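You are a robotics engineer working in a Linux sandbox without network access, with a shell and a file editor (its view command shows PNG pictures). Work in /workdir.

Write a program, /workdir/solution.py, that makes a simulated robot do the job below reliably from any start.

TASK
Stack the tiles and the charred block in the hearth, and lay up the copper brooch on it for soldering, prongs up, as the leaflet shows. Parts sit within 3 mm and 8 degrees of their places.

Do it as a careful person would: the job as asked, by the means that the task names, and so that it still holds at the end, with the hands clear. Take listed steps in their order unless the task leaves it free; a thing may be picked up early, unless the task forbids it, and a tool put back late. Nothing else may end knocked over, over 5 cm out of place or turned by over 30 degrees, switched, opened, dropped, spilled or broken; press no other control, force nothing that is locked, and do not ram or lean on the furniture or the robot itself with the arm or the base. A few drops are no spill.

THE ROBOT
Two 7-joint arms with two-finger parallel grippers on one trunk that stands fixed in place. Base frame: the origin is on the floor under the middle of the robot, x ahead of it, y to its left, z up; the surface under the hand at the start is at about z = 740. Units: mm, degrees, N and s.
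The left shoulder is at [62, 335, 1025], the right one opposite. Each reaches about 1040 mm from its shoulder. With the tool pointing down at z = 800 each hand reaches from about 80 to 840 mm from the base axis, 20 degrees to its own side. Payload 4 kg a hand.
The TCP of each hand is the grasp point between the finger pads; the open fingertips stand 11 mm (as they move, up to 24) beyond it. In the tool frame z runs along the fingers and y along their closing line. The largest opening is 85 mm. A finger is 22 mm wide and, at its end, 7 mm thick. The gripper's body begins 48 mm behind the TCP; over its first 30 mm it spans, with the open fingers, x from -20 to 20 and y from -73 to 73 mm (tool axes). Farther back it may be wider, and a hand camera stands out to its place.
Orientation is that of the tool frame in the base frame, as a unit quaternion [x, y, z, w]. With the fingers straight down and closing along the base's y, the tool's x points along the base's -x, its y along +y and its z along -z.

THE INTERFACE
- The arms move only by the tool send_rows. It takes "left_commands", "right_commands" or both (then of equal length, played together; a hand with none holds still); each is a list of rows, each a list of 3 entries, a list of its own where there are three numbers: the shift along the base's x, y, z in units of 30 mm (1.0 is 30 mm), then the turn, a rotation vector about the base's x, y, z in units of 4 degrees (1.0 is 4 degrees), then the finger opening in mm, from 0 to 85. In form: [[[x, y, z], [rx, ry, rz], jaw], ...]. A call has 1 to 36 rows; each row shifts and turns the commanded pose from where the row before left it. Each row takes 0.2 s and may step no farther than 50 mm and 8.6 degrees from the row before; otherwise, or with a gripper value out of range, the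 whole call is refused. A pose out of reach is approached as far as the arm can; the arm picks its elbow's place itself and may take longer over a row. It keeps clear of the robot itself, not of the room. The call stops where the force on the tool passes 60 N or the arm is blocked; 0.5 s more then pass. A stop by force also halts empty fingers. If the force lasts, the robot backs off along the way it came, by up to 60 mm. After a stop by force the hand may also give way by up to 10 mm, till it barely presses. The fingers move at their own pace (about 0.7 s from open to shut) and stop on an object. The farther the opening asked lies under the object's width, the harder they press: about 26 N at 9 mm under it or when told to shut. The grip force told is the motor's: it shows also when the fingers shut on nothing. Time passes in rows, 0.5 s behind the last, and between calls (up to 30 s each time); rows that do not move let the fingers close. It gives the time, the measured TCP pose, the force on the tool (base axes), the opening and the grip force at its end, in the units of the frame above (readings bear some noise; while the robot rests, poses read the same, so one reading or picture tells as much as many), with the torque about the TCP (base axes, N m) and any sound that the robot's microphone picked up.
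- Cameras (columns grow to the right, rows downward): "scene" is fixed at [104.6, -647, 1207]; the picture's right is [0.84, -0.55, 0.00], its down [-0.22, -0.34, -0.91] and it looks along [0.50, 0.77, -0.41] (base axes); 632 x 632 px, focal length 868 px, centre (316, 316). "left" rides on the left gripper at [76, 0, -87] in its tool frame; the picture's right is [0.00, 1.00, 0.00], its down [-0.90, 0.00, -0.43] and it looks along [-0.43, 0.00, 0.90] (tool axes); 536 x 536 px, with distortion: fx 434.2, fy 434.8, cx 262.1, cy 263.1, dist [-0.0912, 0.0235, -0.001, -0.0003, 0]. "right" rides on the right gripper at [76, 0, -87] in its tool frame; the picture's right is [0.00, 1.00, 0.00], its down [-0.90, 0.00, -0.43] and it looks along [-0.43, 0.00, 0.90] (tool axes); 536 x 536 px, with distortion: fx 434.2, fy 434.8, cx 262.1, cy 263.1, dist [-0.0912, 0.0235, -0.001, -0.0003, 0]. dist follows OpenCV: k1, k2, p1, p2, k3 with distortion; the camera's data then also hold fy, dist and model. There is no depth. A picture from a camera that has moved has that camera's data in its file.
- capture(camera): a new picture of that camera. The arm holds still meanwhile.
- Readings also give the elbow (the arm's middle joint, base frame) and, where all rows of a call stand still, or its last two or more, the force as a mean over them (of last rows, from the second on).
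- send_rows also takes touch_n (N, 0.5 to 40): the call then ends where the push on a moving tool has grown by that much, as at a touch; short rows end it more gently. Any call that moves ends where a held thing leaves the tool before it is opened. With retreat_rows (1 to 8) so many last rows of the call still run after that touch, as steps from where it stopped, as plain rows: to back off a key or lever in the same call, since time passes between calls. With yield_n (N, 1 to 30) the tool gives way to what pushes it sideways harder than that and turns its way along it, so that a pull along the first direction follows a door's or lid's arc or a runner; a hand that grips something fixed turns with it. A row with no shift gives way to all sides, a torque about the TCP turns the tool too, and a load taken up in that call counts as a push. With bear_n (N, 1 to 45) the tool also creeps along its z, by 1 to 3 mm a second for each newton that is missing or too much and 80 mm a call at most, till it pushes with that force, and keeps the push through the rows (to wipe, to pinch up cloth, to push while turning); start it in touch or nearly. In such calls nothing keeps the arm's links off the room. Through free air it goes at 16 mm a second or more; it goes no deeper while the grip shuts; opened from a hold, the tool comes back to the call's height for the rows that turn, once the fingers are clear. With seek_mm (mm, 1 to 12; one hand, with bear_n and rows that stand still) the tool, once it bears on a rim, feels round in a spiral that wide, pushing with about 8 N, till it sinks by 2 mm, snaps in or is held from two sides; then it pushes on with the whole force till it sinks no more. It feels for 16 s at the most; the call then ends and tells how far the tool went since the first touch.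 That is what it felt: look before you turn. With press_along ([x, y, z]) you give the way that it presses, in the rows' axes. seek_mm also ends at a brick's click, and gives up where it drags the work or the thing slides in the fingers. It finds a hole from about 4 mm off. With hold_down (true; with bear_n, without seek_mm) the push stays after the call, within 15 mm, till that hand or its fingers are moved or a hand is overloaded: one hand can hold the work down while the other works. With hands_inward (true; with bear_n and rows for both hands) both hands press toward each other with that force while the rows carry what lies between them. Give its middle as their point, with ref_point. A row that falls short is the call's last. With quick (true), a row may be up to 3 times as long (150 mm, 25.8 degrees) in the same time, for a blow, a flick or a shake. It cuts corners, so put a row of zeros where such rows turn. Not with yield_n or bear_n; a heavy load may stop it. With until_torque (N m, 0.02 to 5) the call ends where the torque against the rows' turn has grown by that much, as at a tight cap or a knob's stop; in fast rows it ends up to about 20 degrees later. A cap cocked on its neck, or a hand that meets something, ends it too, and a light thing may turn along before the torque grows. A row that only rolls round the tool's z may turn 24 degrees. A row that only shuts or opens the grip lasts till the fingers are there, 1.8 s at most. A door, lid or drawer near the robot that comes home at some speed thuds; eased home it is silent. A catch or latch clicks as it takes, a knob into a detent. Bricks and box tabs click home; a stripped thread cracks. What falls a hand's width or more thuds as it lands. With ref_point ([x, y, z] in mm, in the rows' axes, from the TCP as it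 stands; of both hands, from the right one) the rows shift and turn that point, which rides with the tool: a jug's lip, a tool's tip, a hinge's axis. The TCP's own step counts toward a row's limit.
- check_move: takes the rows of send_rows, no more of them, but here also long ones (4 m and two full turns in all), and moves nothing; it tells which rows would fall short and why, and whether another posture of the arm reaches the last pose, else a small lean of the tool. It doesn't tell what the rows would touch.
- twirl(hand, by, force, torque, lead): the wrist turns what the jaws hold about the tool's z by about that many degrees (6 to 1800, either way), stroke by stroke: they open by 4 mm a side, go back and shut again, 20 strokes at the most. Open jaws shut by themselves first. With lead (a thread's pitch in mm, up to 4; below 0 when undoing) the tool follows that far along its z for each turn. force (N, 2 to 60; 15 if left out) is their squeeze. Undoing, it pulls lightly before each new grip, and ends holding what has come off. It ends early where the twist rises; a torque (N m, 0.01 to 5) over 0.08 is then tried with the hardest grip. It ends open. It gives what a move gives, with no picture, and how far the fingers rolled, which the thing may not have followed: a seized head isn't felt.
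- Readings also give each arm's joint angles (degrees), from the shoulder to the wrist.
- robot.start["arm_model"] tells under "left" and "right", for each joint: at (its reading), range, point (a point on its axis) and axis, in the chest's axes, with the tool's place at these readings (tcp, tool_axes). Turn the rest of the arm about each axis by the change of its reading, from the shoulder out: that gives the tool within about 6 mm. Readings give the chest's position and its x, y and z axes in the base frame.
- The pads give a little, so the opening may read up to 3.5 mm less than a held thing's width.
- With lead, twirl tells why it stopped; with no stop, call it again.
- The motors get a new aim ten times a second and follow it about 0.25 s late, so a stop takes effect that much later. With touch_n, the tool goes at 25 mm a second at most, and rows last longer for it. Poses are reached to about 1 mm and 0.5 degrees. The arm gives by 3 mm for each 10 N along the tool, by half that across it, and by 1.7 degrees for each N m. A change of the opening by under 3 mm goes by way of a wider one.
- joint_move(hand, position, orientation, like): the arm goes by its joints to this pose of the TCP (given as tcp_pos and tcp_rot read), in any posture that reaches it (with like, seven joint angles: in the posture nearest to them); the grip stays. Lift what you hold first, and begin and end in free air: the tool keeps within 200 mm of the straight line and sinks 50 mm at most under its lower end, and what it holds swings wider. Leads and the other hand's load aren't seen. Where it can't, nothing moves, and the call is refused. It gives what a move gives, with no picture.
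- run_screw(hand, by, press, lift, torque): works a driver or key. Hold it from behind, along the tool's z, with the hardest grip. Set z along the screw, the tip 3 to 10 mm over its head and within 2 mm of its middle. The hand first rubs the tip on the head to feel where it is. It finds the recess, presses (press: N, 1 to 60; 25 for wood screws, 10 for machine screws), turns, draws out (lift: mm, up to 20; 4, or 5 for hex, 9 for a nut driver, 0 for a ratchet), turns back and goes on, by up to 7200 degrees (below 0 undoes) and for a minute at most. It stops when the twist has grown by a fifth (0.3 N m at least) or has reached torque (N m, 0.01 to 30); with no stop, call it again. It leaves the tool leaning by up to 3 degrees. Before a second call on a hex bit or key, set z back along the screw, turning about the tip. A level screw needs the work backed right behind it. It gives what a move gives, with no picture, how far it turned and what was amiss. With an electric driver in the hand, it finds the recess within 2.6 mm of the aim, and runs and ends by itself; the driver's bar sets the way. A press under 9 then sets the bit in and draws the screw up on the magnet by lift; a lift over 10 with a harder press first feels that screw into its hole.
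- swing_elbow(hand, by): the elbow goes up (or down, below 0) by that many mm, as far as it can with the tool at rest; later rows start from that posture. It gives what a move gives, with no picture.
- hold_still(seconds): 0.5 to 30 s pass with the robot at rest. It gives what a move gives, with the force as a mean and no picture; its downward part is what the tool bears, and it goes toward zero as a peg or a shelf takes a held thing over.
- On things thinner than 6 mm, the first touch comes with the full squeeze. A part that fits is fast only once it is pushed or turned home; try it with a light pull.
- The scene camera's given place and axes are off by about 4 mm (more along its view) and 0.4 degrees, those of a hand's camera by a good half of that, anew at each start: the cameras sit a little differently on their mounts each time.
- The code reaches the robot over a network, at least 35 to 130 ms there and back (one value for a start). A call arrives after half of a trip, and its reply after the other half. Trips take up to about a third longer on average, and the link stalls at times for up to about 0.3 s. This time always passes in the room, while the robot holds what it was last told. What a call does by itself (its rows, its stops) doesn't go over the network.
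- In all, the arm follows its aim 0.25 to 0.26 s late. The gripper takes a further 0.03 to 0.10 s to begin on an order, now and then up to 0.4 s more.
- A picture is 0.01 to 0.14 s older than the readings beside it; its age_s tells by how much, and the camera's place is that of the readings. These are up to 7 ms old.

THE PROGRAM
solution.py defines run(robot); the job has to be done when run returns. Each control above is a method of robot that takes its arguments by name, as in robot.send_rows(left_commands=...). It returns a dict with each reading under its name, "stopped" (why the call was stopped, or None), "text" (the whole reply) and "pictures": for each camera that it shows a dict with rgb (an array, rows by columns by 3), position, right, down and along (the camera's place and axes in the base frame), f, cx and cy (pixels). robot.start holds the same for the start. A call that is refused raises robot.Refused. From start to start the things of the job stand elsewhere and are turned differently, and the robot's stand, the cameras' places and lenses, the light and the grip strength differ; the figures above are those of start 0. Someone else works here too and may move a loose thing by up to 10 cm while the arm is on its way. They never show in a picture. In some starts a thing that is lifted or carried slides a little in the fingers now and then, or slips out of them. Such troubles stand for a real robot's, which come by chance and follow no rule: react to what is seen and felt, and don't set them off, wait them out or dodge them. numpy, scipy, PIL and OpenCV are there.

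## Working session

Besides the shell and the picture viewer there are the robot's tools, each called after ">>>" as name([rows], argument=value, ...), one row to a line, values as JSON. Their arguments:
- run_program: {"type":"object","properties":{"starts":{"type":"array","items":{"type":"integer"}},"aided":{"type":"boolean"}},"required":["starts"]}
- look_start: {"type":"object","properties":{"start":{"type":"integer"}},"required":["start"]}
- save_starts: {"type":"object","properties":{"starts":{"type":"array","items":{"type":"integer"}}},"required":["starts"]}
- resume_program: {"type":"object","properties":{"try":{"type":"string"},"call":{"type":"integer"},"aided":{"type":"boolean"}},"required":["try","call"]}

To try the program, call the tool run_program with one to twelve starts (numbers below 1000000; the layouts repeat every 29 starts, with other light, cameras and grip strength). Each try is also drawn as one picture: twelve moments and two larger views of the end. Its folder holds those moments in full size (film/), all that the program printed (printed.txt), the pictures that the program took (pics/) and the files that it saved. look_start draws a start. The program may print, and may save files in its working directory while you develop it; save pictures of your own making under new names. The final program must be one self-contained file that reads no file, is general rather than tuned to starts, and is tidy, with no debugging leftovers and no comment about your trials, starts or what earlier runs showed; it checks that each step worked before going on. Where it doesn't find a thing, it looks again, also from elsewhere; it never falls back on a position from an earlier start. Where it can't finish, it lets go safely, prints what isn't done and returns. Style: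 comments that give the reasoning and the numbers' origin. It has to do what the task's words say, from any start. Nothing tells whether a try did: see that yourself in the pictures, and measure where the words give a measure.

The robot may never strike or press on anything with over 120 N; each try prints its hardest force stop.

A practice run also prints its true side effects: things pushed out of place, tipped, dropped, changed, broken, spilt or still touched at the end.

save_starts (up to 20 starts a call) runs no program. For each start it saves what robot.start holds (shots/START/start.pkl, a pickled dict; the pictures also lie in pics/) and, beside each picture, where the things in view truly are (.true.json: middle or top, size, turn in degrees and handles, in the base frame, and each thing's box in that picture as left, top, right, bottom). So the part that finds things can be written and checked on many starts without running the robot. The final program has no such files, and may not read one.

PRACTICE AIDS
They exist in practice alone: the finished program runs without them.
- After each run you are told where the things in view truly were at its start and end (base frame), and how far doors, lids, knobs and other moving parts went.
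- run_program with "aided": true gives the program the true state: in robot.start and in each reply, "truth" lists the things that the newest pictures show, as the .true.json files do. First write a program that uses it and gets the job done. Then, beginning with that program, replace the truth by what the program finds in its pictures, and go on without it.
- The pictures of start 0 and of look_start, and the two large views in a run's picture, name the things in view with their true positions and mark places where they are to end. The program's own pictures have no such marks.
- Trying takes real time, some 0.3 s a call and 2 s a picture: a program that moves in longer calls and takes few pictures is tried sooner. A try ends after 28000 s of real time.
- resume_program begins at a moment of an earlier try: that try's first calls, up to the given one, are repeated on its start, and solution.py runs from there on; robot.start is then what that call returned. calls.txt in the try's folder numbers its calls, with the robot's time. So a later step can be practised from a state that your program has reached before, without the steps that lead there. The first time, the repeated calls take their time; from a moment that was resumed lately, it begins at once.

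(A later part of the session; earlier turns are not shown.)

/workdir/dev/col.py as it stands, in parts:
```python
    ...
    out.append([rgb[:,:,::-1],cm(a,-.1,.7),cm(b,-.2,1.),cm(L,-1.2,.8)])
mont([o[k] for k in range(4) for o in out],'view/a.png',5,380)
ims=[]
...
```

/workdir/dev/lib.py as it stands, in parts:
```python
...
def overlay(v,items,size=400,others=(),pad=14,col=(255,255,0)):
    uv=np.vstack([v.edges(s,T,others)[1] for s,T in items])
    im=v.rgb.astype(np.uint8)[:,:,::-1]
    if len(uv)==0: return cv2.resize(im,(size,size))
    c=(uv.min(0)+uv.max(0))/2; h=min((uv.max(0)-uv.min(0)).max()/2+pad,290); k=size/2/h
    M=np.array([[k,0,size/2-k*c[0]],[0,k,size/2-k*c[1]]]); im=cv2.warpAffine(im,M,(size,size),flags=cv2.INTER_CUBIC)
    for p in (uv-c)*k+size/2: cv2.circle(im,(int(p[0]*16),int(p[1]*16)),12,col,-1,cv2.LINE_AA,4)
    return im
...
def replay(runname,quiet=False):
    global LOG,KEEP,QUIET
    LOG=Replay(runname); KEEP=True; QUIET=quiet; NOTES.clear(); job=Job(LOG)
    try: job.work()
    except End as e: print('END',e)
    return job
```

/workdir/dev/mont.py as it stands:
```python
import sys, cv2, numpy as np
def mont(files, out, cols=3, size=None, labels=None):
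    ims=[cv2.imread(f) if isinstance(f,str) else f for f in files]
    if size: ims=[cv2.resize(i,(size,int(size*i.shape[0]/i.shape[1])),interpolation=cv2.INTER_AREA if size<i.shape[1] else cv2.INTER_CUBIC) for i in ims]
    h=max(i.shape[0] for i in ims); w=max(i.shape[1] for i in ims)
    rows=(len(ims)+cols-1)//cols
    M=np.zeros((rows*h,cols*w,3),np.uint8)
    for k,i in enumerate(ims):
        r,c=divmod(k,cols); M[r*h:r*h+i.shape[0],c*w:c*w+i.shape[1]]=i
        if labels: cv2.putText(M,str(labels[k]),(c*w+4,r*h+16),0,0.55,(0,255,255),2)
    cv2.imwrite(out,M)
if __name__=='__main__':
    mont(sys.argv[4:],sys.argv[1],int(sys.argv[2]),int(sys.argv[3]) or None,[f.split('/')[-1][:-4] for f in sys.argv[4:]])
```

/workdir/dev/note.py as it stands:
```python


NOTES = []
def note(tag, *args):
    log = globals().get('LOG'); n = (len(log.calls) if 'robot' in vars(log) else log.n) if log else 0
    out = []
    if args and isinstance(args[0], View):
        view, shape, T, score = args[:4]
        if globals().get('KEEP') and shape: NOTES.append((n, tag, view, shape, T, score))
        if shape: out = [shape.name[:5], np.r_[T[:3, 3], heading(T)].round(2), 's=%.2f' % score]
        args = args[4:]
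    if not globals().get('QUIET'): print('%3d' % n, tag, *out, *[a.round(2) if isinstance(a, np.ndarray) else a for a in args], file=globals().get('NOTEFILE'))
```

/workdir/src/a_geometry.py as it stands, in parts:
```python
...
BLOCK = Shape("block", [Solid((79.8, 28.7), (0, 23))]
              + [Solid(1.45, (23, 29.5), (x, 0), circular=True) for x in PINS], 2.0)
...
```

>>> run_program(starts=[0,1,13,19])

```text
start 0: the program ran to its end; ended at 613 s after 408 calls; force stops 0; side effects: none; picture: runs/009_start0/film.png
truly, at the start (base frame, mm): clay hearth tile middle [466.0, 149.0, 747.0], turned 73.0 degrees; clay hearth tile middle [531.0, 265.0, 747.0], turned -166.0 degrees; pinned charred block middle [671.0, 407.0, 755.0], turned 90.0 degrees; brooch back plate middle [502.0, -55.0, 745.0], turned 42.0 degrees; round tube setting middle [539.0, 46.0, 747.0], turned -105.0 degrees; small prong setting middle [521.0, -238.0, 749.0], turned 74.0 degrees; round tube setting middle [629.0, -202.0, 747.0], turned 156.0 degrees; small prong setting middle [668.0, -159.0, 749.0], turned 79.0 degrees; round tube setting middle [499.0, 69.0, 747.0], turned -129.0 degrees; small prong setting middle [509.0, -154.0, 749.0], turned -142.0 degrees; round tube setting middle [576.0, -188.0, 747.0], turned -136.0 degrees; small prong setting middle [591.0, -147.0, 749.0], turned 103.0 degrees; large prong setting middle [574.0, -258.0, 753.0], turned 95.0 degrees; link plate middle [570.0, -345.0, 744.0], turned -96.0 degrees; link plate middle [655.0, -336.0, 744.0], turned -85.0 degrees; long pendant plate middle [612.0, -434.0, 745.0], turned -86.0 degrees
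truly, at the end (base frame, mm): clay hearth tile middle [659.0, 37.0, 751.0], turned 90.0 degrees; clay hearth tile middle [660.0, 103.0, 751.0], turned -90.0 degrees; pinned charred block middle [660.0, 70.0, 774.0], turned 90.0 degrees; brooch back plate middle [661.0, 70.0, 788.0], turned 90.0 degrees; round tube setting middle [649.0, 99.0, 792.0], turned -156.0 degrees; small prong setting middle [677.0, 97.0, 794.0], turned 158.0 degrees; round tube setting middle [689.0, 82.0, 792.0], turned 163.0 degrees; small prong setting middle [632.0, 82.0, 793.0], turned -22.0 degrees; round tube setting middle [673.0, 42.0, 792.0], turned -122.0 degrees; small prong setting middle [690.0, 58.0, 793.0], turned -112.0 degrees; round tube setting middle [632.0, 58.0, 792.0], turned -145.0 degrees; small prong setting middle [649.0, 41.0, 793.0], turned 157.0 degrees; large prong setting middle [660.0, 70.0, 798.0], turned -180.0 degrees; link plate middle [570.0, -345.0, 744.0], turned -96.0 degrees; long pendant plate middle [612.0, -434.0, 745.0], turned -86.0 degrees
Looking again, since the tile has moved in the fingers.
Looking again, since the tile is no longer where it was.
Looking again, since the large prong setting did not go into its seat.
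Not done: nothing
calls 408 pictures 145 cpu 42

start 1: the program ran to its end; ended at 252 s after 150 calls; force stops 0; side effects: none; picture: runs/009_start1/film.png
truly, at the start (base frame, mm): clay hearth tile middle [521.0, 150.0, 747.0], turned -153.0 degrees; clay hearth tile middle [847.0, 91.0, 747.0], turned -2.0 degrees; pinned charred block middle [815.0, 264.0, 755.0], turned -90.0 degrees; brooch back plate middle [499.0, -33.0, 745.0], turned 170.0 degrees; round tube setting middle [614.0, 112.0, 747.0], turned 101.0 degrees; small prong setting middle [626.0, -204.0, 749.0], turned -174.0 degrees; round tube setting middle [510.0, -135.0, 747.0], turned -32.0 degrees; small prong setting middle [628.0, 191.0, 749.0], turned 6.0 degrees; round tube setting middle [554.0, -149.0, 747.0], turned 168.0 degrees; small prong setting middle [718.0, -75.0, 749.0], turned 103.0 degrees; round tube setting middle [833.0, -132.0, 747.0], turned 85.0 degrees; small prong setting middle [552.0, -218.0, 749.0], turned -102.0 degrees; large prong setting middle [704.0, -194.0, 753.0], turned 23.0 degrees; link plate middle [620.0, -345.0, 744.0], turned -96.0 degrees; long pendant plate middle [662.0, -434.0, 745.0], turned -86.0 degrees; link plate middle [705.0, -336.0, 744.0], turned -85.0 degrees
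truly, at the end (base frame, mm): clay hearth tile middle [521.0, 150.0, 747.0], turned -153.0 degrees; clay hearth tile middle [847.0, 91.0, 747.0], turned -2.0 degrees; pinned charred block middle [815.0, 264.0, 755.0], turned -90.0 degrees; brooch back plate middle [499.0, -33.0, 745.0], turned 170.0 degrees; round tube setting middle [614.0, 112.0, 747.0], turned 101.0 degrees; small prong setting middle [626.0, -204.0, 749.0], turned -174.0 degrees; round tube setting middle [510.0, -135.0, 747.0], turned -32.0 degrees; small prong setting middle [628.0, 191.0, 749.0], turned 6.0 degrees; round tube setting middle [554.0, -149.0, 747.0], turned 168.0 degrees; small prong setting middle [718.0, -75.0, 749.0], turned 103.0 degrees; round tube setting middle [833.0, -132.0, 747.0], turned 85.0 degrees; small prong setting middle [552.0, -218.0, 749.0], turned -102.0 degrees; large prong setting middle [704.0, -194.0, 753.0], turned 23.0 degrees; link plate middle [620.0, -345.0, 744.0], turned -96.0 degrees; long pendant plate middle [662.0, -434.0, 745.0], turned -86.0 degrees; link plate middle [705.0, -336.0, 744.0], turned -85.0 degrees
Looking again, since neither hand can get at the tile.
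Looking again, since neither hand can get at the tile.
Looking again, since neither hand can get at the tile.
Looking again, since neither hand can get at the tile.
Looking again, since neither hand can get at the tile.
Not done: tile, tile, block, back plate, tube setting, tube setting, tube setting, tube setting, small prong setting, small prong setting, small prong setting, small prong setting, large prong setting
calls 150 pictures 53 cpu 22

start 13: the program ran to its end; ended at 728 s after 485 calls; force stops 0; side effects: none; picture: runs/009_start13/film.png
truly, at the start (base frame, mm): clay hearth tile middle [590.0, 395.0, 747.0], turned 160.0 degrees; clay hearth tile middle [773.0, 336.0, 747.0], turned -21.0 degrees; pinned charred block middle [761.0, 499.0, 755.0], turned -36.0 degrees; brooch back plate middle [500.0, 169.0, 745.0], turned -180.0 degrees; round tube setting middle [770.0, 104.0, 747.0], turned -63.0 degrees; small prong setting middle [799.0, 248.0, 749.0], turned 162.0 degrees; round tube setting middle [413.0, 23.0, 747.0], turned 129.0 degrees; small prong setting middle [697.0, 321.0, 749.0], turned -34.0 degrees; round tube setting middle [593.0, 38.0, 747.0], turned -95.0 degrees; small prong setting middle [691.0, -26.0, 749.0], turned -68.0 degrees; round tube setting middle [733.0, 46.0, 747.0], turned 176.0 degrees; small prong setting middle [671.0, -106.0, 749.0], turned 66.0 degrees; large prong setting middle [623.0, -137.0, 753.0], turned 3.0 degrees; link plate middle [570.0, -245.0, 744.0], turned -96.0 degrees; link plate middle [655.0, -236.0, 744.0], turned -85.0 degrees; long pendant plate middle [612.0, -334.0, 745.0], turned -86.0 degrees
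truly, at the end (base frame, mm): clay hearth tile middle [661.0, 138.0, 751.0], turned 90.0 degrees; clay hearth tile middle [660.0, 204.0, 751.0], turned -90.0 degrees; pinned charred block middle [661.0, 170.0, 774.0], turned -90.0 degrees; brooch back plate middle [660.0, 170.0, 788.0], turned -90.0 degrees; round tube setting middle [673.0, 141.0, 792.0], turned -26.0 degrees; small prong setting middle [672.0, 199.0, 793.0], turned 159.0 degrees; round tube setting middle [689.0, 181.0, 792.0], turned -117.0 degrees; small prong setting middle [631.0, 181.0, 793.0], turned -22.0 degrees; round tube setting middle [632.0, 157.0, 792.0], turned -163.0 degrees; small prong setting middle [689.0, 158.0, 793.0], turned -21.0 degrees; round tube setting middle [648.0, 199.0, 792.0], turned 169.0 degrees; small prong setting middle [649.0, 141.0, 793.0], turned 67.0 degrees; large prong setting middle [661.0, 170.0, 798.0], turned 1.0 degrees; link plate middle [570.0, -245.0, 744.0], turned -96.0 degrees; long pendant plate middle [612.0, -334.0, 745.0], turned -86.0 degrees; link plate middle [655.0, -236.0, 744.0], turned -85.0 degrees
Looking again, since no block was found.
Looking again, since the left hand was stopped in row 6 (left hand): the arm was blocked (forearm on something outside).
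Looking again, since the block is no longer where it was.
Looking again, since the small prong setting did not go into its seat.
Not done: nothing
calls 485 pictures 171 cpu 54

start 19: the program ran to its end; ended at 672 s after 425 calls; force stops 0; side effects: none; picture: runs/009_start19/film.png
truly, at the start (base frame, mm): clay hearth tile middle [840.0, 224.0, 747.0], turned -169.0 degrees; clay hearth tile middle [691.0, 354.0, 747.0], turned 140.0 degrees; pinned charred block middle [622.0, 170.0, 755.0], turned -86.0 degrees; brooch back plate middle [712.0, -217.0, 745.0], turned -153.0 degrees; round tube setting middle [497.0, 83.0, 747.0], turned -70.0 degrees; small prong setting middle [487.0, -9.0, 749.0], turned -2.0 degrees; round tube setting middle [698.0, -60.0, 747.0], turned -132.0 degrees; small prong setting middle [738.0, -379.0, 749.0], turned -4.0 degrees; round tube setting middle [692.0, -349.0, 747.0], turned -1.0 degrees; small prong setting middle [413.0, -238.0, 749.0], turned -178.0 degrees; round tube setting middle [507.0, -113.0, 747.0], turned 169.0 degrees; small prong setting middle [578.0, -276.0, 749.0], turned 104.0 degrees; large prong setting middle [573.0, -241.0, 753.0], turned -110.0 degrees; link plate middle [520.0, -445.0, 744.0], turned -96.0 degrees; link plate middle [605.0, -436.0, 744.0], turned -85.0 degrees; long pendant plate middle [562.0, -534.0, 745.0], turned -86.0 degrees
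truly, at the end (base frame, mm): clay hearth tile middle [609.0, 3.0, 751.0], turned 90.0 degrees; clay hearth tile middle [610.0, -64.0, 751.0], turned 90.0 degrees; pinned charred block middle [610.0, 176.0, 755.0], turned -90.0 degrees; brooch back plate middle [712.0, -217.0, 745.0], turned -153.0 degrees; round tube setting middle [497.0, 83.0, 747.0], turned -70.0 degrees; small prong setting middle [487.0, -9.0, 749.0], turned -2.0 degrees; round tube setting middle [698.0, -60.0, 747.0], turned -132.0 degrees; small prong setting middle [738.0, -379.0, 749.0], turned -4.0 degrees; round tube setting middle [692.0, -349.0, 747.0], turned -1.0 degrees; small prong setting middle [413.0, -238.0, 749.0], turned -178.0 degrees; round tube setting middle [507.0, -113.0, 747.0], turned 169.0 degrees; small prong setting middle [578.0, -276.0, 749.0], turned 104.0 degrees; large prong setting middle [573.0, -241.0, 753.0], turned -110.0 degrees; link plate middle [520.0, -445.0, 744.0], turned -96.0 degrees; link plate middle [605.0, -436.0, 744.0], turned -85.0 degrees; long pendant plate middle [562.0, -534.0, 745.0], turned -86.0 degrees
Looking again, since the tile is no longer where it was.
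Looking again, since the tile did not go into its seat.
Looking again, since the fingers shut to 52.8 mm on the tile.
Looking again, since the tile did not go into its seat.
Looking again, since the block has moved in the fingers.
Looking again, since the block has moved in the fingers.
Looking again, since the block has moved in the fingers.
Looking again, since the block has moved in the fingers.
Looking again, since the block has moved in the fingers.
Not done: block, back plate, tube setting, tube setting, tube setting, tube setting, small prong setting, small prong setting, small prong setting, small prong setting, large prong setting
calls 425 pictures 149 cpu 42
```

View /workdir/runs/009_start0/film.png

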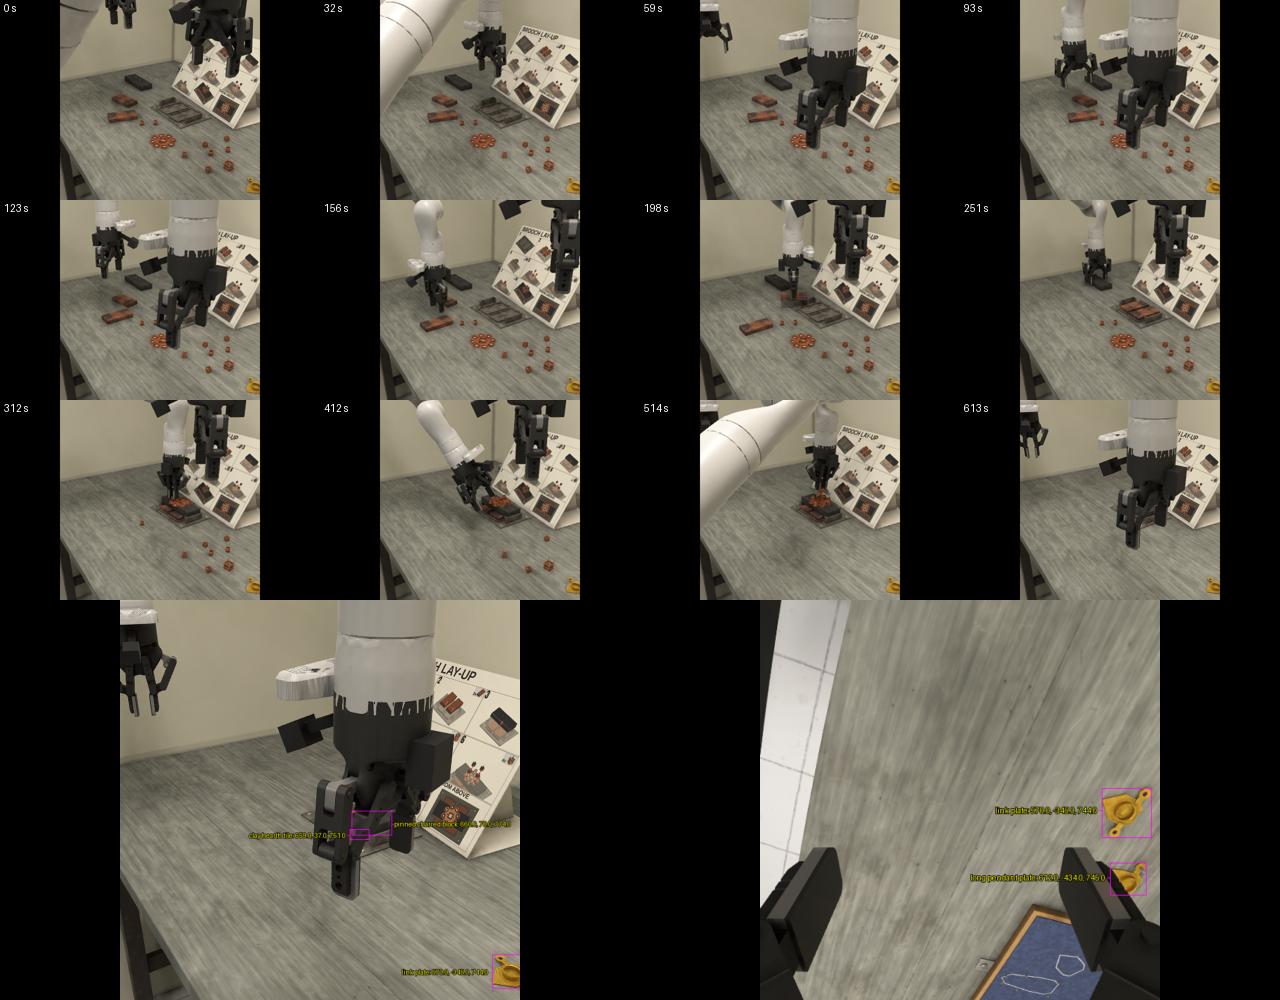

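```bash
cd /workdir && cat > dev/tr.sh <<'E'
#!/bin/bash
# tr.sh run [before] : the notes before each trouble
for r in runs/$1*; do echo "== $r"; grep -B${2:-5} TROUBLE $r/notes.txt | cut -c1-${3:-170}; done
E
chmod +x dev/tr.sh; grep -h calibrated runs/009*/notes.txt; dev/tr.sh 009_start0 9; dev/tr.sh 009_start13 6
```

```text
 52 calibrated [  0.65  -1.     0.52  -0.31   0.04  -0.07   1.44  -0.88  -0.84  -0.02   0.24   0.04 660.66  70.19 740.45  89.92] rms 0.66
 55 calibrated [ -2.34  -0.79   1.27   0.18   0.22   0.25  -1.24   4.8    1.59   0.16   0.23   0.13 710.04  70.47 739.61  89.98] rms 1.68
 54 calibrated [  1.26  -0.46  -1.01  -0.14   0.06  -0.08   2.08   0.14  -0.54   0.06  -0.02  -0.08 660.02 169.27 740.33  90.07] rms 0.88
 52 calibrated [  1.61  -0.33   2.8    0.21   0.18  -0.21   0.18  -0.3   -0.74   0.08   0.19   0.26 609.35 -30.08 739.49  89.74] rms 1.67
== runs/009_start0
 52 calibrated [  0.65  -1.     0.52  -0.31   0.04  -0.07   1.44  -0.88  -0.84  -0.02   0.24   0.04 660.66  70.19 740.45  89.92] rms 0.66
 54 identify tile [465.85 149.89 740.01 162.94] s=1.08 [('til', 1.08)] 
 54 PICK tile left [465.85 149.89] 0 lean 0 0
 58 remeasure tile [466.25 150.24 739.91 163.  ] s=1.14 [-0.28 -0.45 -0.09 -0.01  0.07  0.06]
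 59 at depth [-0.    0.04 -0.72 -0.23 -0.3  -0.22] False
 60 closed 50.3 23.8 [-0.1, -0.4, 2.9]
 61 remeasure tile [465.79 149.77 740.04 162.97] s=1.12 [ 0.31  0.19  0.13  0.02  0.09 -0.16]
 61 SEAT tile left
 64 grip tile [ 662.02  103.9   769.82 -179.43] s=0.84 [-0.82 -0.24 -2.29  0.34  1.37  0.45] 50.3
 64 TROUBLE the tile has moved in the fingers
 64 SET DOWN [450.   160.   740.44]
 66 grip tile [ 448.36  159.53  777.83 -179.82] s=1.15 [ 0.71  0.23 -1.52 -0.16 -1.2  -0.4 ] 50.3
 68 lowered [-1.04  0.31 -0.81  0.05  0.37 -0.04] [-0.5, 0.3, 0.1] stopped in row 1
 71 identify tile [ 451.36  159.2   740.31 -179.33] s=1.09 [('til', 1.09)] 
 92 survey [('tile', 452, 160), ('tile', 532, 266), ('back ', 500, -56), ('block', 672, 408), ('?', 575, -258), ('?', 670, -160), ('?', 522, -239), ('?', 510, -153), ('?'
 94 identify tile [451.02 158.89 740.4    0.66] s=1.05 [('til', 1.05)] 
 94 PICK tile left [451.02 158.89] 0 lean 0 0
 97 remeasure tile [448.88 153.72 740.35   2.55] s=0.14 [-2.19 -5.15 -0.05  0.01 -0.    1.89]
 97 TROUBLE the tile is no longer where it was
--
343 lowered [-0.2   0.52  6.31  0.12  0.1   0.07] [0.1, 0.4, 0.2] stopped in row 1
345 grip large [661.72  70.54 794.43 -89.76] s=0.82 [ 0.03  0.01 -0.01  0.07 -0.2  -0.01] 18.1
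345 remeasure back  [661.16  70.43 783.19 -89.87] s=0.71 [-0.1  -0.01 -0.09 -0.   -0.02 -0.03]
345 miss [-0.1   0.59  9.24  0.3   0.01  0.11]
346 lowered [ 0.04  0.26  6.04  0.15  0.   -0.5 ] [-0.2, 0.4, 0.7] stopped in row 1
348 grip large [661.58  70.54 794.82 -90.29] s=0.82 [ 0.    0.02 -0.01  0.04  0.09 -0.04] 18.1
348 remeasure back  [661.18  70.57 783.24 -89.87] s=0.71 [-0.13  0.01  0.06 -0.01 -0.01  0.  ]
348 miss [ 0.05  0.43  9.58  0.34  0.1  -0.42]
349 lowered [-0.12 -0.23  5.57 -0.5  -0.18  0.35] [-1.0, 0.4, 0.1] stopped in row 1
350 TROUBLE the large prong setting did not go into its seat
== runs/009_start13
 86 remeasure heart [659.86 168.87 741.27  90.25] s=1.05 [-0.35  0.53  0.27  0.   -0.02 -0.  ]
 86 miss [-1.   -0.14  5.47  0.2  -0.08  0.11]
 87 lowered [-0.23 -0.4  -0.83 -0.45  0.41  0.06] [0.2, -0.6, -0.1] stopped in row 1
 90 remeasure tile [ 661.75  135.85  745.25 -179.89] s=0.95 [-1.74  0.04 -0.13 -0.02  0.49 -0.14]
 92 identify block [764.51 500.55 740.02 140.89] s=0.37 [('blo', 0.37)] 
 96 identify block [767.18 506.31 740.1  145.09] s=0.49 [('blo', 0.49)] 
 96 TROUBLE no block was found
120 survey [('back ', 498, 168), ('block', 772, 510), ('?', 626, -137), ('?', 800, 247), ('?', 697, 320), ('?', 771, 103), ('?', 690, -27), ('?', 672, -107), ('?', 733, 4
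122 identify block [764.07 502.51 740.34 148.59] s=0.34 [('blo', 0.34)] 
124 STOP [740.26 548.77 861.8 ] [736.81 569.09 856.81] 85.0 [-0.5, -0.2, -0.4]
124 TROUBLE the left hand was stopped in row 6 (left hand): the arm was blocked (forearm on something outside)
146 survey [('back ', 498, 168), ('block', 760, 496), ('?', 625, -138), ('?', 800, 247), ('?', 697, 320), ('?', 691, -27), ('?', 771, 104), ('?', 672, -107), ('?', 733, 4
148 identify block [760.97 498.54 740.5  143.76] s=0.95 [('blo', 0.95)] 
148 PICK block left [760.97 498.54] 0 lean 5 0
151 remeasure block [762.53 503.37 740.46 143.83] s=0.03 [ 1.6  -4.82 -0.04 -0.   -0.01  0.07]
151 TROUBLE the block is no longer where it was
--
331 remeasure back  [661.98 169.64 783.59 -90.39] s=0.88 [-0.14 -0.05  0.01 -0.02 -0.01 -0.04]
331 miss [ 0.83  0.22  7.17 -0.09  0.25  0.51]
333 grip small [673.86 197.59 793.66 157.77] s=0.62 [ 0.02 -0.02  0.06 -0.13 -0.52  0.16] 12.1
333 remeasure back  [661.8  169.39 783.57 -90.35] s=0.87 [ 0.25 -0.18 -0.02 -0.03 -0.01  0.03]
333 miss [-0.13  0.36  8.19 -0.23 -0.27  0.62]
334 lowered [-0.11 -0.25  2.9  -0.14 -0.17 -0.1 ] [-0.2, 0.0, 0.6] stopped in row 1
335 TROUBLE the small prong setting did not go into its seat
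```

```bash
cd /workdir && grep -v elbow runs/009_start19/notes.txt | cut -c1-160 | head -120
```

```text
 18 survey [('heart', 610, -34), ('back ', 708, -220), ('tile', 694, 352), ('block', 622, 168), ('tile', 840, 222), ('?', 576, -243), ('?', 738, -381), ('?', 69
 20 calib heart [610.32 -31.23 739.4   89.92] s=0.89
 20 pads pads [561.71 -32.58 913.3  179.68] s=1.10 [-0.18 -0.34  0.15  0.28 -0.12  0.13]
 24 calib heart [608.28 -29.02 739.3   89.81] s=1.07
 24 pads pads [620.55 -32.8  832.7   -0.  ] s=1.02 [-0.17 -0.34  0.18  0.22 -0.07  0.07]
 29 calib heart [608.31 -29.77 739.03  90.1 ] s=1.07
 29 pads pads [ 607.63 -133.45  861.87   89.63] s=1.10 [-0.22 -0.33  0.19  0.28 -0.15  0.18]
 34 calib heart [610.38 -28.55 740.    89.85] s=1.02
 34 pads pads [607.59 -62.09 815.79 -90.06] s=1.03 [-0.19 -0.34  0.17  0.28 -0.11  0.13]
 40 calib heart [611.86 -32.54 740.03  89.52] s=0.83
 40 pads pads [ 568.14  -53.58  919.31 -150.71] s=1.09 [ 1.16 -2.05 -4.97 -0.09 -0.07  0.39]
 44 calib heart [608.12 -29.   740.76  89.3 ] s=0.92
 44 pads pads [620.56 -27.13 838.85  30.09] s=1.09 [ 1.15 -2.04 -4.92 -0.12 -0.05  0.37]
 49 calib heart [609.84 -26.7  742.27  89.5 ] s=1.09
 49 pads pads [557.15  66.95 866.77 -61.6 ] s=1.19 [ 1.14 -2.07 -4.95 -0.06 -0.09  0.35]
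 52 calib heart [611.74 -30.47 740.5   89.63] s=0.78
 52 pads pads [617.35 -47.7  825.67 -75.11] s=1.12 [ 1.15 -2.07 -4.96 -0.08 -0.08  0.38]
 52 calibrated [  1.61  -0.33   2.8    0.21   0.18  -0.21   0.18  -0.3   -0.74   0.08   0.19   0.26 609.35 -30.08 739.49  89.74] rms 1.67
 54 identify tile [840.17 224.74 740.14 101.35] s=0.97 [('til', 0.97)] 
 54 PICK tile left [840.17 224.74] 0 lean 25 15
 58 remeasure tile [840.07 222.07 740.17  99.29] s=0.17 [-2.6   0.63  0.04 -0.   -0.01 -2.06]
 58 TROUBLE the tile is no longer where it was
 79 survey [('back ', 708, -218), ('block', 618, 172), ('tile', 690, 354), ('tile', 810, 318), ('?', 574, -241), ('?', 738, -380), ('?', 699, -61), ('?', 692, -
 81 identify tile [691.03 354.33 739.57  49.44] s=0.98 [('til', 0.98)] 
 81 PICK tile left [691.03 354.33] 0 lean 0 0
 84 remeasure tile [690.85 354.5  739.72  49.28] s=0.86 [ 0.02  0.25  0.16 -0.01 -0.02 -0.16]
 85 at depth [ 0.54  0.18 -0.41 -0.12  0.12  0.31] False
 86 closed 50.2 21.4 [-0.9, -0.6, 0.5]
 87 remeasure tile [690.62 355.   740.56  49.15] s=0.99 [ 0.22  0.01  0.83 -0.04 -0.27  0.21]
 87 SEAT tile left
 90 grip tile [608.86   2.57 772.11   0.04] s=1.04 [-0.25 -0.02  0.69 -0.07  0.65  0.09] 50.2
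 90 remeasure heart [609.74 -29.3  739.16  89.8 ] s=1.06 [ 0.78 -0.38 -0.33 -0.03  0.01  0.06]
 90 miss [-0.97 -1.14 28.96 -0.16  0.61  0.24]
 92 grip tile [609.42   3.89 750.6    0.02] s=0.97 [-0.03  0.02  0.02  0.06  0.07 -0.01] 50.2
 92 remeasure heart [609.65 -29.27 739.38  89.7 ] s=1.00 [ 0.03  0.08  0.22  0.12 -0.06 -0.1 ]
 92 miss [-0.42  0.17  7.19  0.25  0.07  0.32]
 93 lowered [-0.05  0.07  6.99  0.26  0.04  0.19] [0.6, -0.2, -0.4] stopped in row 4
 95 grip tile [610.24   3.36 754.1    0.01] s=0.98 [-0.    0.   -0.04 -0.02 -0.08 -0.01] 50.2
 95 remeasure heart [610.24 -29.95 739.66  89.8 ] s=1.00 [-0.67 -0.59  0.29  0.05 -0.07  0.1 ]
 95 miss [-0.16  0.34 10.37  0.09 -0.17  0.21]
 96 lowered [ 0.32 -0.1   7.07  0.06 -0.1  -0.33] [0.2, 0.0, 0.3] stopped in row 9
 98 grip tile [609.91   3.98 754.13  -0.5 ] s=0.97 [-0.   -0.01  0.04  0.01  0.1  -0.01] 50.2
 98 remeasure heart [609.85 -29.26 739.51  89.81] s=1.01 [ 0.68  0.39 -0.16 -0.1   0.05  0.01]
 98 miss [-0.06  0.26 10.58  0.15  0.04 -0.31]
 99 lowered [ 0.16 -0.56  6.79 -0.37  0.25 -0.19] [-0.4, -0.2, 0.5] stopped in row 1
100 TROUBLE the tile did not go into its seat
100 SET DOWN [418.   -80.   739.48]
102 grip tile [418.8  -79.06 777.03  -0.49] s=1.06 [-0.05  0.06  0.14 -0.02  0.22 -0.04] 50.2
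104 lowered [ 0.06 -0.26  2.85 -0.05 -0.17  0.01] [0.7, 0.5, -1.2] stopped in row 1
107 identify tile [418.55 -79.97 739.58  -1.16] s=0.88 [('til', 0.88)] 
126 survey [('back ', 708, -218), ('tile', 420, -80), ('block', 620, 172), ('tile', 810, 318), ('?', 574, -241), ('?', 738, -381), ('?', 692, -351), ('?', 698, 
128 identify tile [418.52 -80.16 739.44  -0.8 ] s=1.07 [('til', 1.07)] 
128 PICK tile right [418.52 -80.16] 0 lean 0 0
131 remeasure tile [418.41 -79.72 739.39  -0.75] s=1.05 [-0.12  0.44 -0.06 -0.    0.06  0.05]
132 at depth [-0.21  0.25  0.79 -0.06  0.12  0.07] False
133 closed 49.9 18.6 [-0.5, 0.2, 0.2]
134 remeasure tile [418.59 -79.84 739.53  -0.74] s=1.03 [ 0.18 -0.01  0.15 -0.08  0.04  0.07]
134 SEAT tile right
137 grip tile [608.87 -61.3  771.61  -0.34] s=0.97 [-0.16  0.11  0.34 -0.09  0.4  -0.11] 49.9
137 remeasure heart [609.64 -30.09 739.9   89.73] s=1.10 [-0.82  0.21  0.39  0.05 -0.09 -0.08]
137 miss [-0.67  1.87 27.8   0.2   0.55 -0.07]
139 grip tile [608.   -63.04 749.52   0.19] s=0.98 [-0.41 -0.05 -0.08  0.05 -0.62  0.05] 49.9
139 remeasure heart [609.8  -30.79 740.09  89.89] s=1.03 [-0.71 -0.17  0.2  -0.04 -0.14  0.16]
139 miss [-1.74  0.8   5.6  -0.11 -0.39  0.3 ]
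141 grip tile [610.31 -62.28 751.27  -0.3 ] s=0.99 [ 0.47 -0.   -0.12 -0.01  0.42  0.01] 49.9
141 remeasure heart [609.7  -30.05 739.94  89.73] s=1.03 [ 0.74  0.1  -0.15  0.04  0.07 -0.16]
141 miss [ 0.74  0.82  7.46  0.11  0.47 -0.04]
142 lowered [ 0.28 -0.69  0.07 -0.04 -0.18 -0.02] [0.0, 0.6, 0.5] stopped in row 1
145 remeasure tile [609.06 -63.88 743.83  -0.32] s=0.90 [-0.49 -0.81  0.03 -0.02  0.06 -0.05]
149 identify tile [804.18 316.68 739.58 100.94] s=1.02 [('til', 1.02)] 
149 PICK tile left [804.18 316.68] 0 lean 15 15
156 remeasure tile [803.07 316.37 739.67 101.04] s=0.97 [-0.09  1.15  0.09  0.   -0.02  0.1 ]
157 at depth [-0.78 -0.79  0.52  0.27 -0.19 -0.05] False
158 closed 52.8 23.0 [-0.5, 0.7, 3.9]
158 TROUBLE the fingers shut to 52.8 mm on the tile
180 survey [('back ', 708, -218), ('block', 620, 172), ('tile', 800, 314), ('?', 574, -241), ('?', 738, -379), ('?', 698, -60), ('?', 486, -9), ('?', 692, -350)
182 identify tile [803.53 315.77 739.59 105.63] s=1.00 [('til', 1.0)] 
182 PICK tile left [803.53 315.77] 0 lean 25 0
185 remeasure tile [803.14 315.53 739.64 105.53] s=0.87 [-0.12  0.45  0.06 -0.01 -0.01 -0.09]
186 at depth [ 0.45  0.38 -0.73  0.23  0.23  0.  ] False
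187 closed 50.1 19.2 [0.2, 1.0, -0.2]
188 remeasure tile [803.08 315.7  739.97 105.6 ] s=0.97 [ 0.18 -0.04  0.33 -0.05 -0.14  0.05]
188 SET DOWN [738.   208.   739.48]
190 grip tile [738.77 208.47 776.91 106.34] s=0.67 [-0.37 -0.51 -1.    0.75  2.77  0.71] 50.1
192 lowered [ 0.03  0.04 10.81  0.06  0.26 -0.25] [0.5, -0.6, 0.8] stopped in row 3
195 identify tile [736.73 208.51 739.58 104.57] s=1.02 [('til', 1.02)] 
195 PICK tile left [736.73 208.51] 0 lean 0 0
198 remeasure tile [736.95 208.73 739.72 105.36] s=0.94 [ 0.15 -0.27  0.15 -0.   -0.03  0.79]
199 at depth [ 0.2  -0.37 -0.1  -0.27  0.09  0.09] False
200 closed 49.7 20.2 [-0.9, 0.3, 0.0]
201 remeasure tile [737.28 209.02 740.49 105.07] s=1.02 [ 0.19 -0.08  0.76  0.13 -0.42 -0.23]
201 SEAT tile left
205 grip tile [608.92   2.84 772.47  -0.5 ] s=1.06 [-0.35  0.08  0.84 -0.11  0.74 -0.27] 49.7
205 remeasure heart [609.57 -29.14 739.29  89.76] s=1.08 [ 0.91  0.13 -0.66 -0.11  0.1   0.03]
205 miss [-0.77 -0.95 29.1  -0.36  0.96 -0.26]
207 grip tile [609.05   3.89 750.56  -0.53] s=0.98 [-0.03  0.01  0.06 -0.02  0.02  0.  ] 49.7
207 remeasure heart [609.82 -29.24 739.2   89.72] s=1.02 [-0.1  -0.25 -0.09  0.05 -0.06 -0.04]
207 miss [-0.94  0.16  7.24 -0.05  0.3  -0.25]
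208 lowered [ 0.14 -0.12  2.44 -0.03  0.18  0.31] [-0.3, -0.6, 0.7] stopped in row 1
210 grip tile [609.4    3.74 749.65  -0.04] s=0.98 [-0.01 -0.    0.01 -0.03  0.01 -0.01] 49.7
210 remeasure heart [609.96 -28.97 739.24  89.88] s=0.98 [ 0.27 -0.13  0.04  0.01 -0.04  0.16]
210 miss [-0.63 -0.24  6.27 -0.12  0.31  0.08]
211 lowered [ 0.34  0.08  2.47 -0.18 -0.27  0.05] [0.8, 0.0, -0.5] stopped in row 1
213 grip tile [610.33   3.45 749.44  -0.02] s=0.97 [-0.01  0.    0.01  0.01  0.04  0.01] 49.7
213 remeasure heart [609.79 -29.21 739.21  89.85] s=0.99 [-0.24  0.16 -0.03 -0.01 -0.02 -0.03]
213 miss [ 0.45 -0.29  6.09 -0.29 -0.15  0.13]
214 lowered [ 0.37 -0.3   2.09 -0.17 -0.09  0.08] [-0.6, -0.3, 0.5] stopped in row 1
215 TROUBLE the tile did not go into its seat
215 SET DOWN [418.   -80.   739.48]
217 grip tile [418.14 -77.94 777.    -0.29] s=0.81 [-0.52  0.3  -2.14 -0.27  1.47 -0.32] 49.7
219 lowered [-0.37 -0.1   5.11 -0.08 -0.01 -0.28] [-0.3, 1.2, -0.6] stopped in row 1
222 identify tile [418.7  -80.34 739.65  -0.27] s=0.95 [('til', 0.95)] 
241 survey [('tile', 420, -80), ('back ', 708, -218), ('block', 620, 170), ('?', 574, -241), ('?', 738, -379), ('?', 699, -60), ('?', 487, -9), ('?', 692, -351)
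243 identify tile [418.54 -79.56 739.43   0.03] s=1.08 [('til', 1.07)] 
243 PICK tile right [418.54 -79.56] 0 lean 0 0
246 remeasure tile [418.62 -79.91 739.47   0.07] s=1.04 [ 0.08 -0.36  0.04 -0.01  0.01  0.04]
247 at depth [-0.38 -0.63 -0.31 -0.06  0.06  0.21] False
248 closed 50.1 20.8 [-0.9, -0.4, 0.8]
249 remeasure tile [418.3  -80.51 739.59  -0.28] s=0.99 [-0.32 -0.    0.11 -0.01  0.07 -0.2 ]
249 SEAT tile right
```

```bash
cd /workdir && grep -v "elbow\|survey" runs/009_start19/notes.txt | cut -c1-140 | sed -n '122,160p'; cat > /tmp/e.py <<'E'
exec(open('/workdir/dev/lib.py').read())
job=replay('009_start19',True)
sel=[x for x in NOTES if x[1]=='calib'][4:]+[x for x in NOTES if x[1]=='grip' and x[3] is BLOCK][:2]
mont([overlay(v,[(s,T)],480) for n,tag,v,s,T,sc in sel],'view/a.png',3,None,[f'{x[0]} {x[5]:.2f}' for x in sel])
E
python /tmp/e.py | tail -1
```

```text
255 lowered [-0.48 -0.14  0.22 -0.33  0.11  0.06] [-0.5, -0.8, 0.9] stopped in row 1
258 remeasure tile [608.61   3.12 743.82  -0.22] s=0.94 [-0.96 -0.04  0.16 -0.03 -0.    0.16]
260 identify block [621.62 170.75 739.58  93.26] s=1.07 [('blo', 1.07)] 
260 PICK block left [621.62 170.75] 0 lean 0 0
265 remeasure block [620.32 173.27 739.67  93.27] s=0.72 [ 2.59  1.15  0.09  0.   -0.04  0.01]
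266 at depth [ 1.39 -0.41  0.7   0.13  0.42  0.03] False
267 closed 58.1 20.4 [0.1, -0.3, -0.2]
268 remeasure block [619.95 170.16 739.79  93.26] s=0.61 [-3.08  0.88  0.12  0.04  0.06 -0.  ]
268 SEAT block left
270 grip block [609.71 -29.6  792.31  89.72] s=0.97 [ 0.12 -0.75  2.54  0.32  0.24  0.05] 58.1
270 TROUBLE the block has moved in the fingers
270 SET DOWN [610.   176.   739.48]
272 grip block [609.77 176.55 777.98  89.72] s=1.02 [ 0.01 -0.    0.07  0.   -0.03 -0.01] 58.1
274 lowered [ 0.29 -0.36  3.3  -0.06  0.11  0.  ] [0.3, 0.4, 0.1] stopped in row 1
277 identify block [609.92 179.05 739.59  89.59] s=0.72 [('blo', 0.72)] 
300 identify block [610.67 176.31 739.58  89.79] s=0.83 [('blo', 0.83)] 
300 PICK block left [610.67 176.31] 0 lean 0 0
302 remeasure block [609.72 179.21 739.68  89.56] s=0.67 [ 2.9   0.96  0.1   0.01 -0.06 -0.23]
303 at depth [0.09 0.53 0.32 0.01 0.05 0.22] False
304 closed 58.2 20.8 [-0.5, -1.1, 0.6]
305 remeasure block [608.92 175.95 739.81  89.33] s=0.63 [-3.27  0.82  0.13  0.04 -0.    0.05]
305 SEAT block left
307 grip block [609.93 -30.76 791.98  89.95] s=1.00 [ 0.14 -0.71  2.41  0.27  0.26  0.07] 58.2
307 TROUBLE the block has moved in the fingers
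307 SET DOWN [610.   176.   739.48]
309 grip block [610.7  176.93 778.14  89.9 ] s=1.04 [-0.01 -0.01  0.06 -0.03 -0.02 -0.  ] 58.2
311 lowered [ 0.16  0.2   2.88  0.28  0.14 -0.06] [0.4, -0.6, 0.3] stopped in row 1
314 identify block [609.36 178.96 739.59  89.79] s=0.75 [('blo', 0.75)] 
336 identify block [610.9  176.07 739.55  89.94] s=0.80 [('blo', 0.8)] 
336 PICK block left [610.9  176.07] 0 lean 0 0
338 remeasure block [609.46 179.24 739.67  89.8 ] s=0.67 [ 3.17  1.44  0.13  0.01 -0.07 -0.14]
339 at depth [-0.43  0.1   0.36 -0.19  0.18  0.  ] False
340 closed 57.9 21.0 [0.2, 0.6, 0.5]
341 remeasure block [608.78 175.78 739.92  89.78] s=0.64 [-3.47  0.77  0.25  0.02 -0.04 -0.06]
341 SEAT block left
343 grip block [609.87 -29.53 791.89  89.83] s=0.99 [ 0.11 -0.66  2.27  0.27  0.29  0.09] 57.9
343 TROUBLE the block has moved in the fingers
343 SET DOWN [610.   176.   739.48]
345 grip block [610.37 176.08 776.67  89.83] s=1.04 [ 0.01 -0.    0.06 -0.03 -0.03 -0.01] 57.9
Not done: block, back plate, tube setting, tube setting, tube setting, tube setting, small prong setting, small prong setting, small prong setting, small prong setting, large prong setting
```

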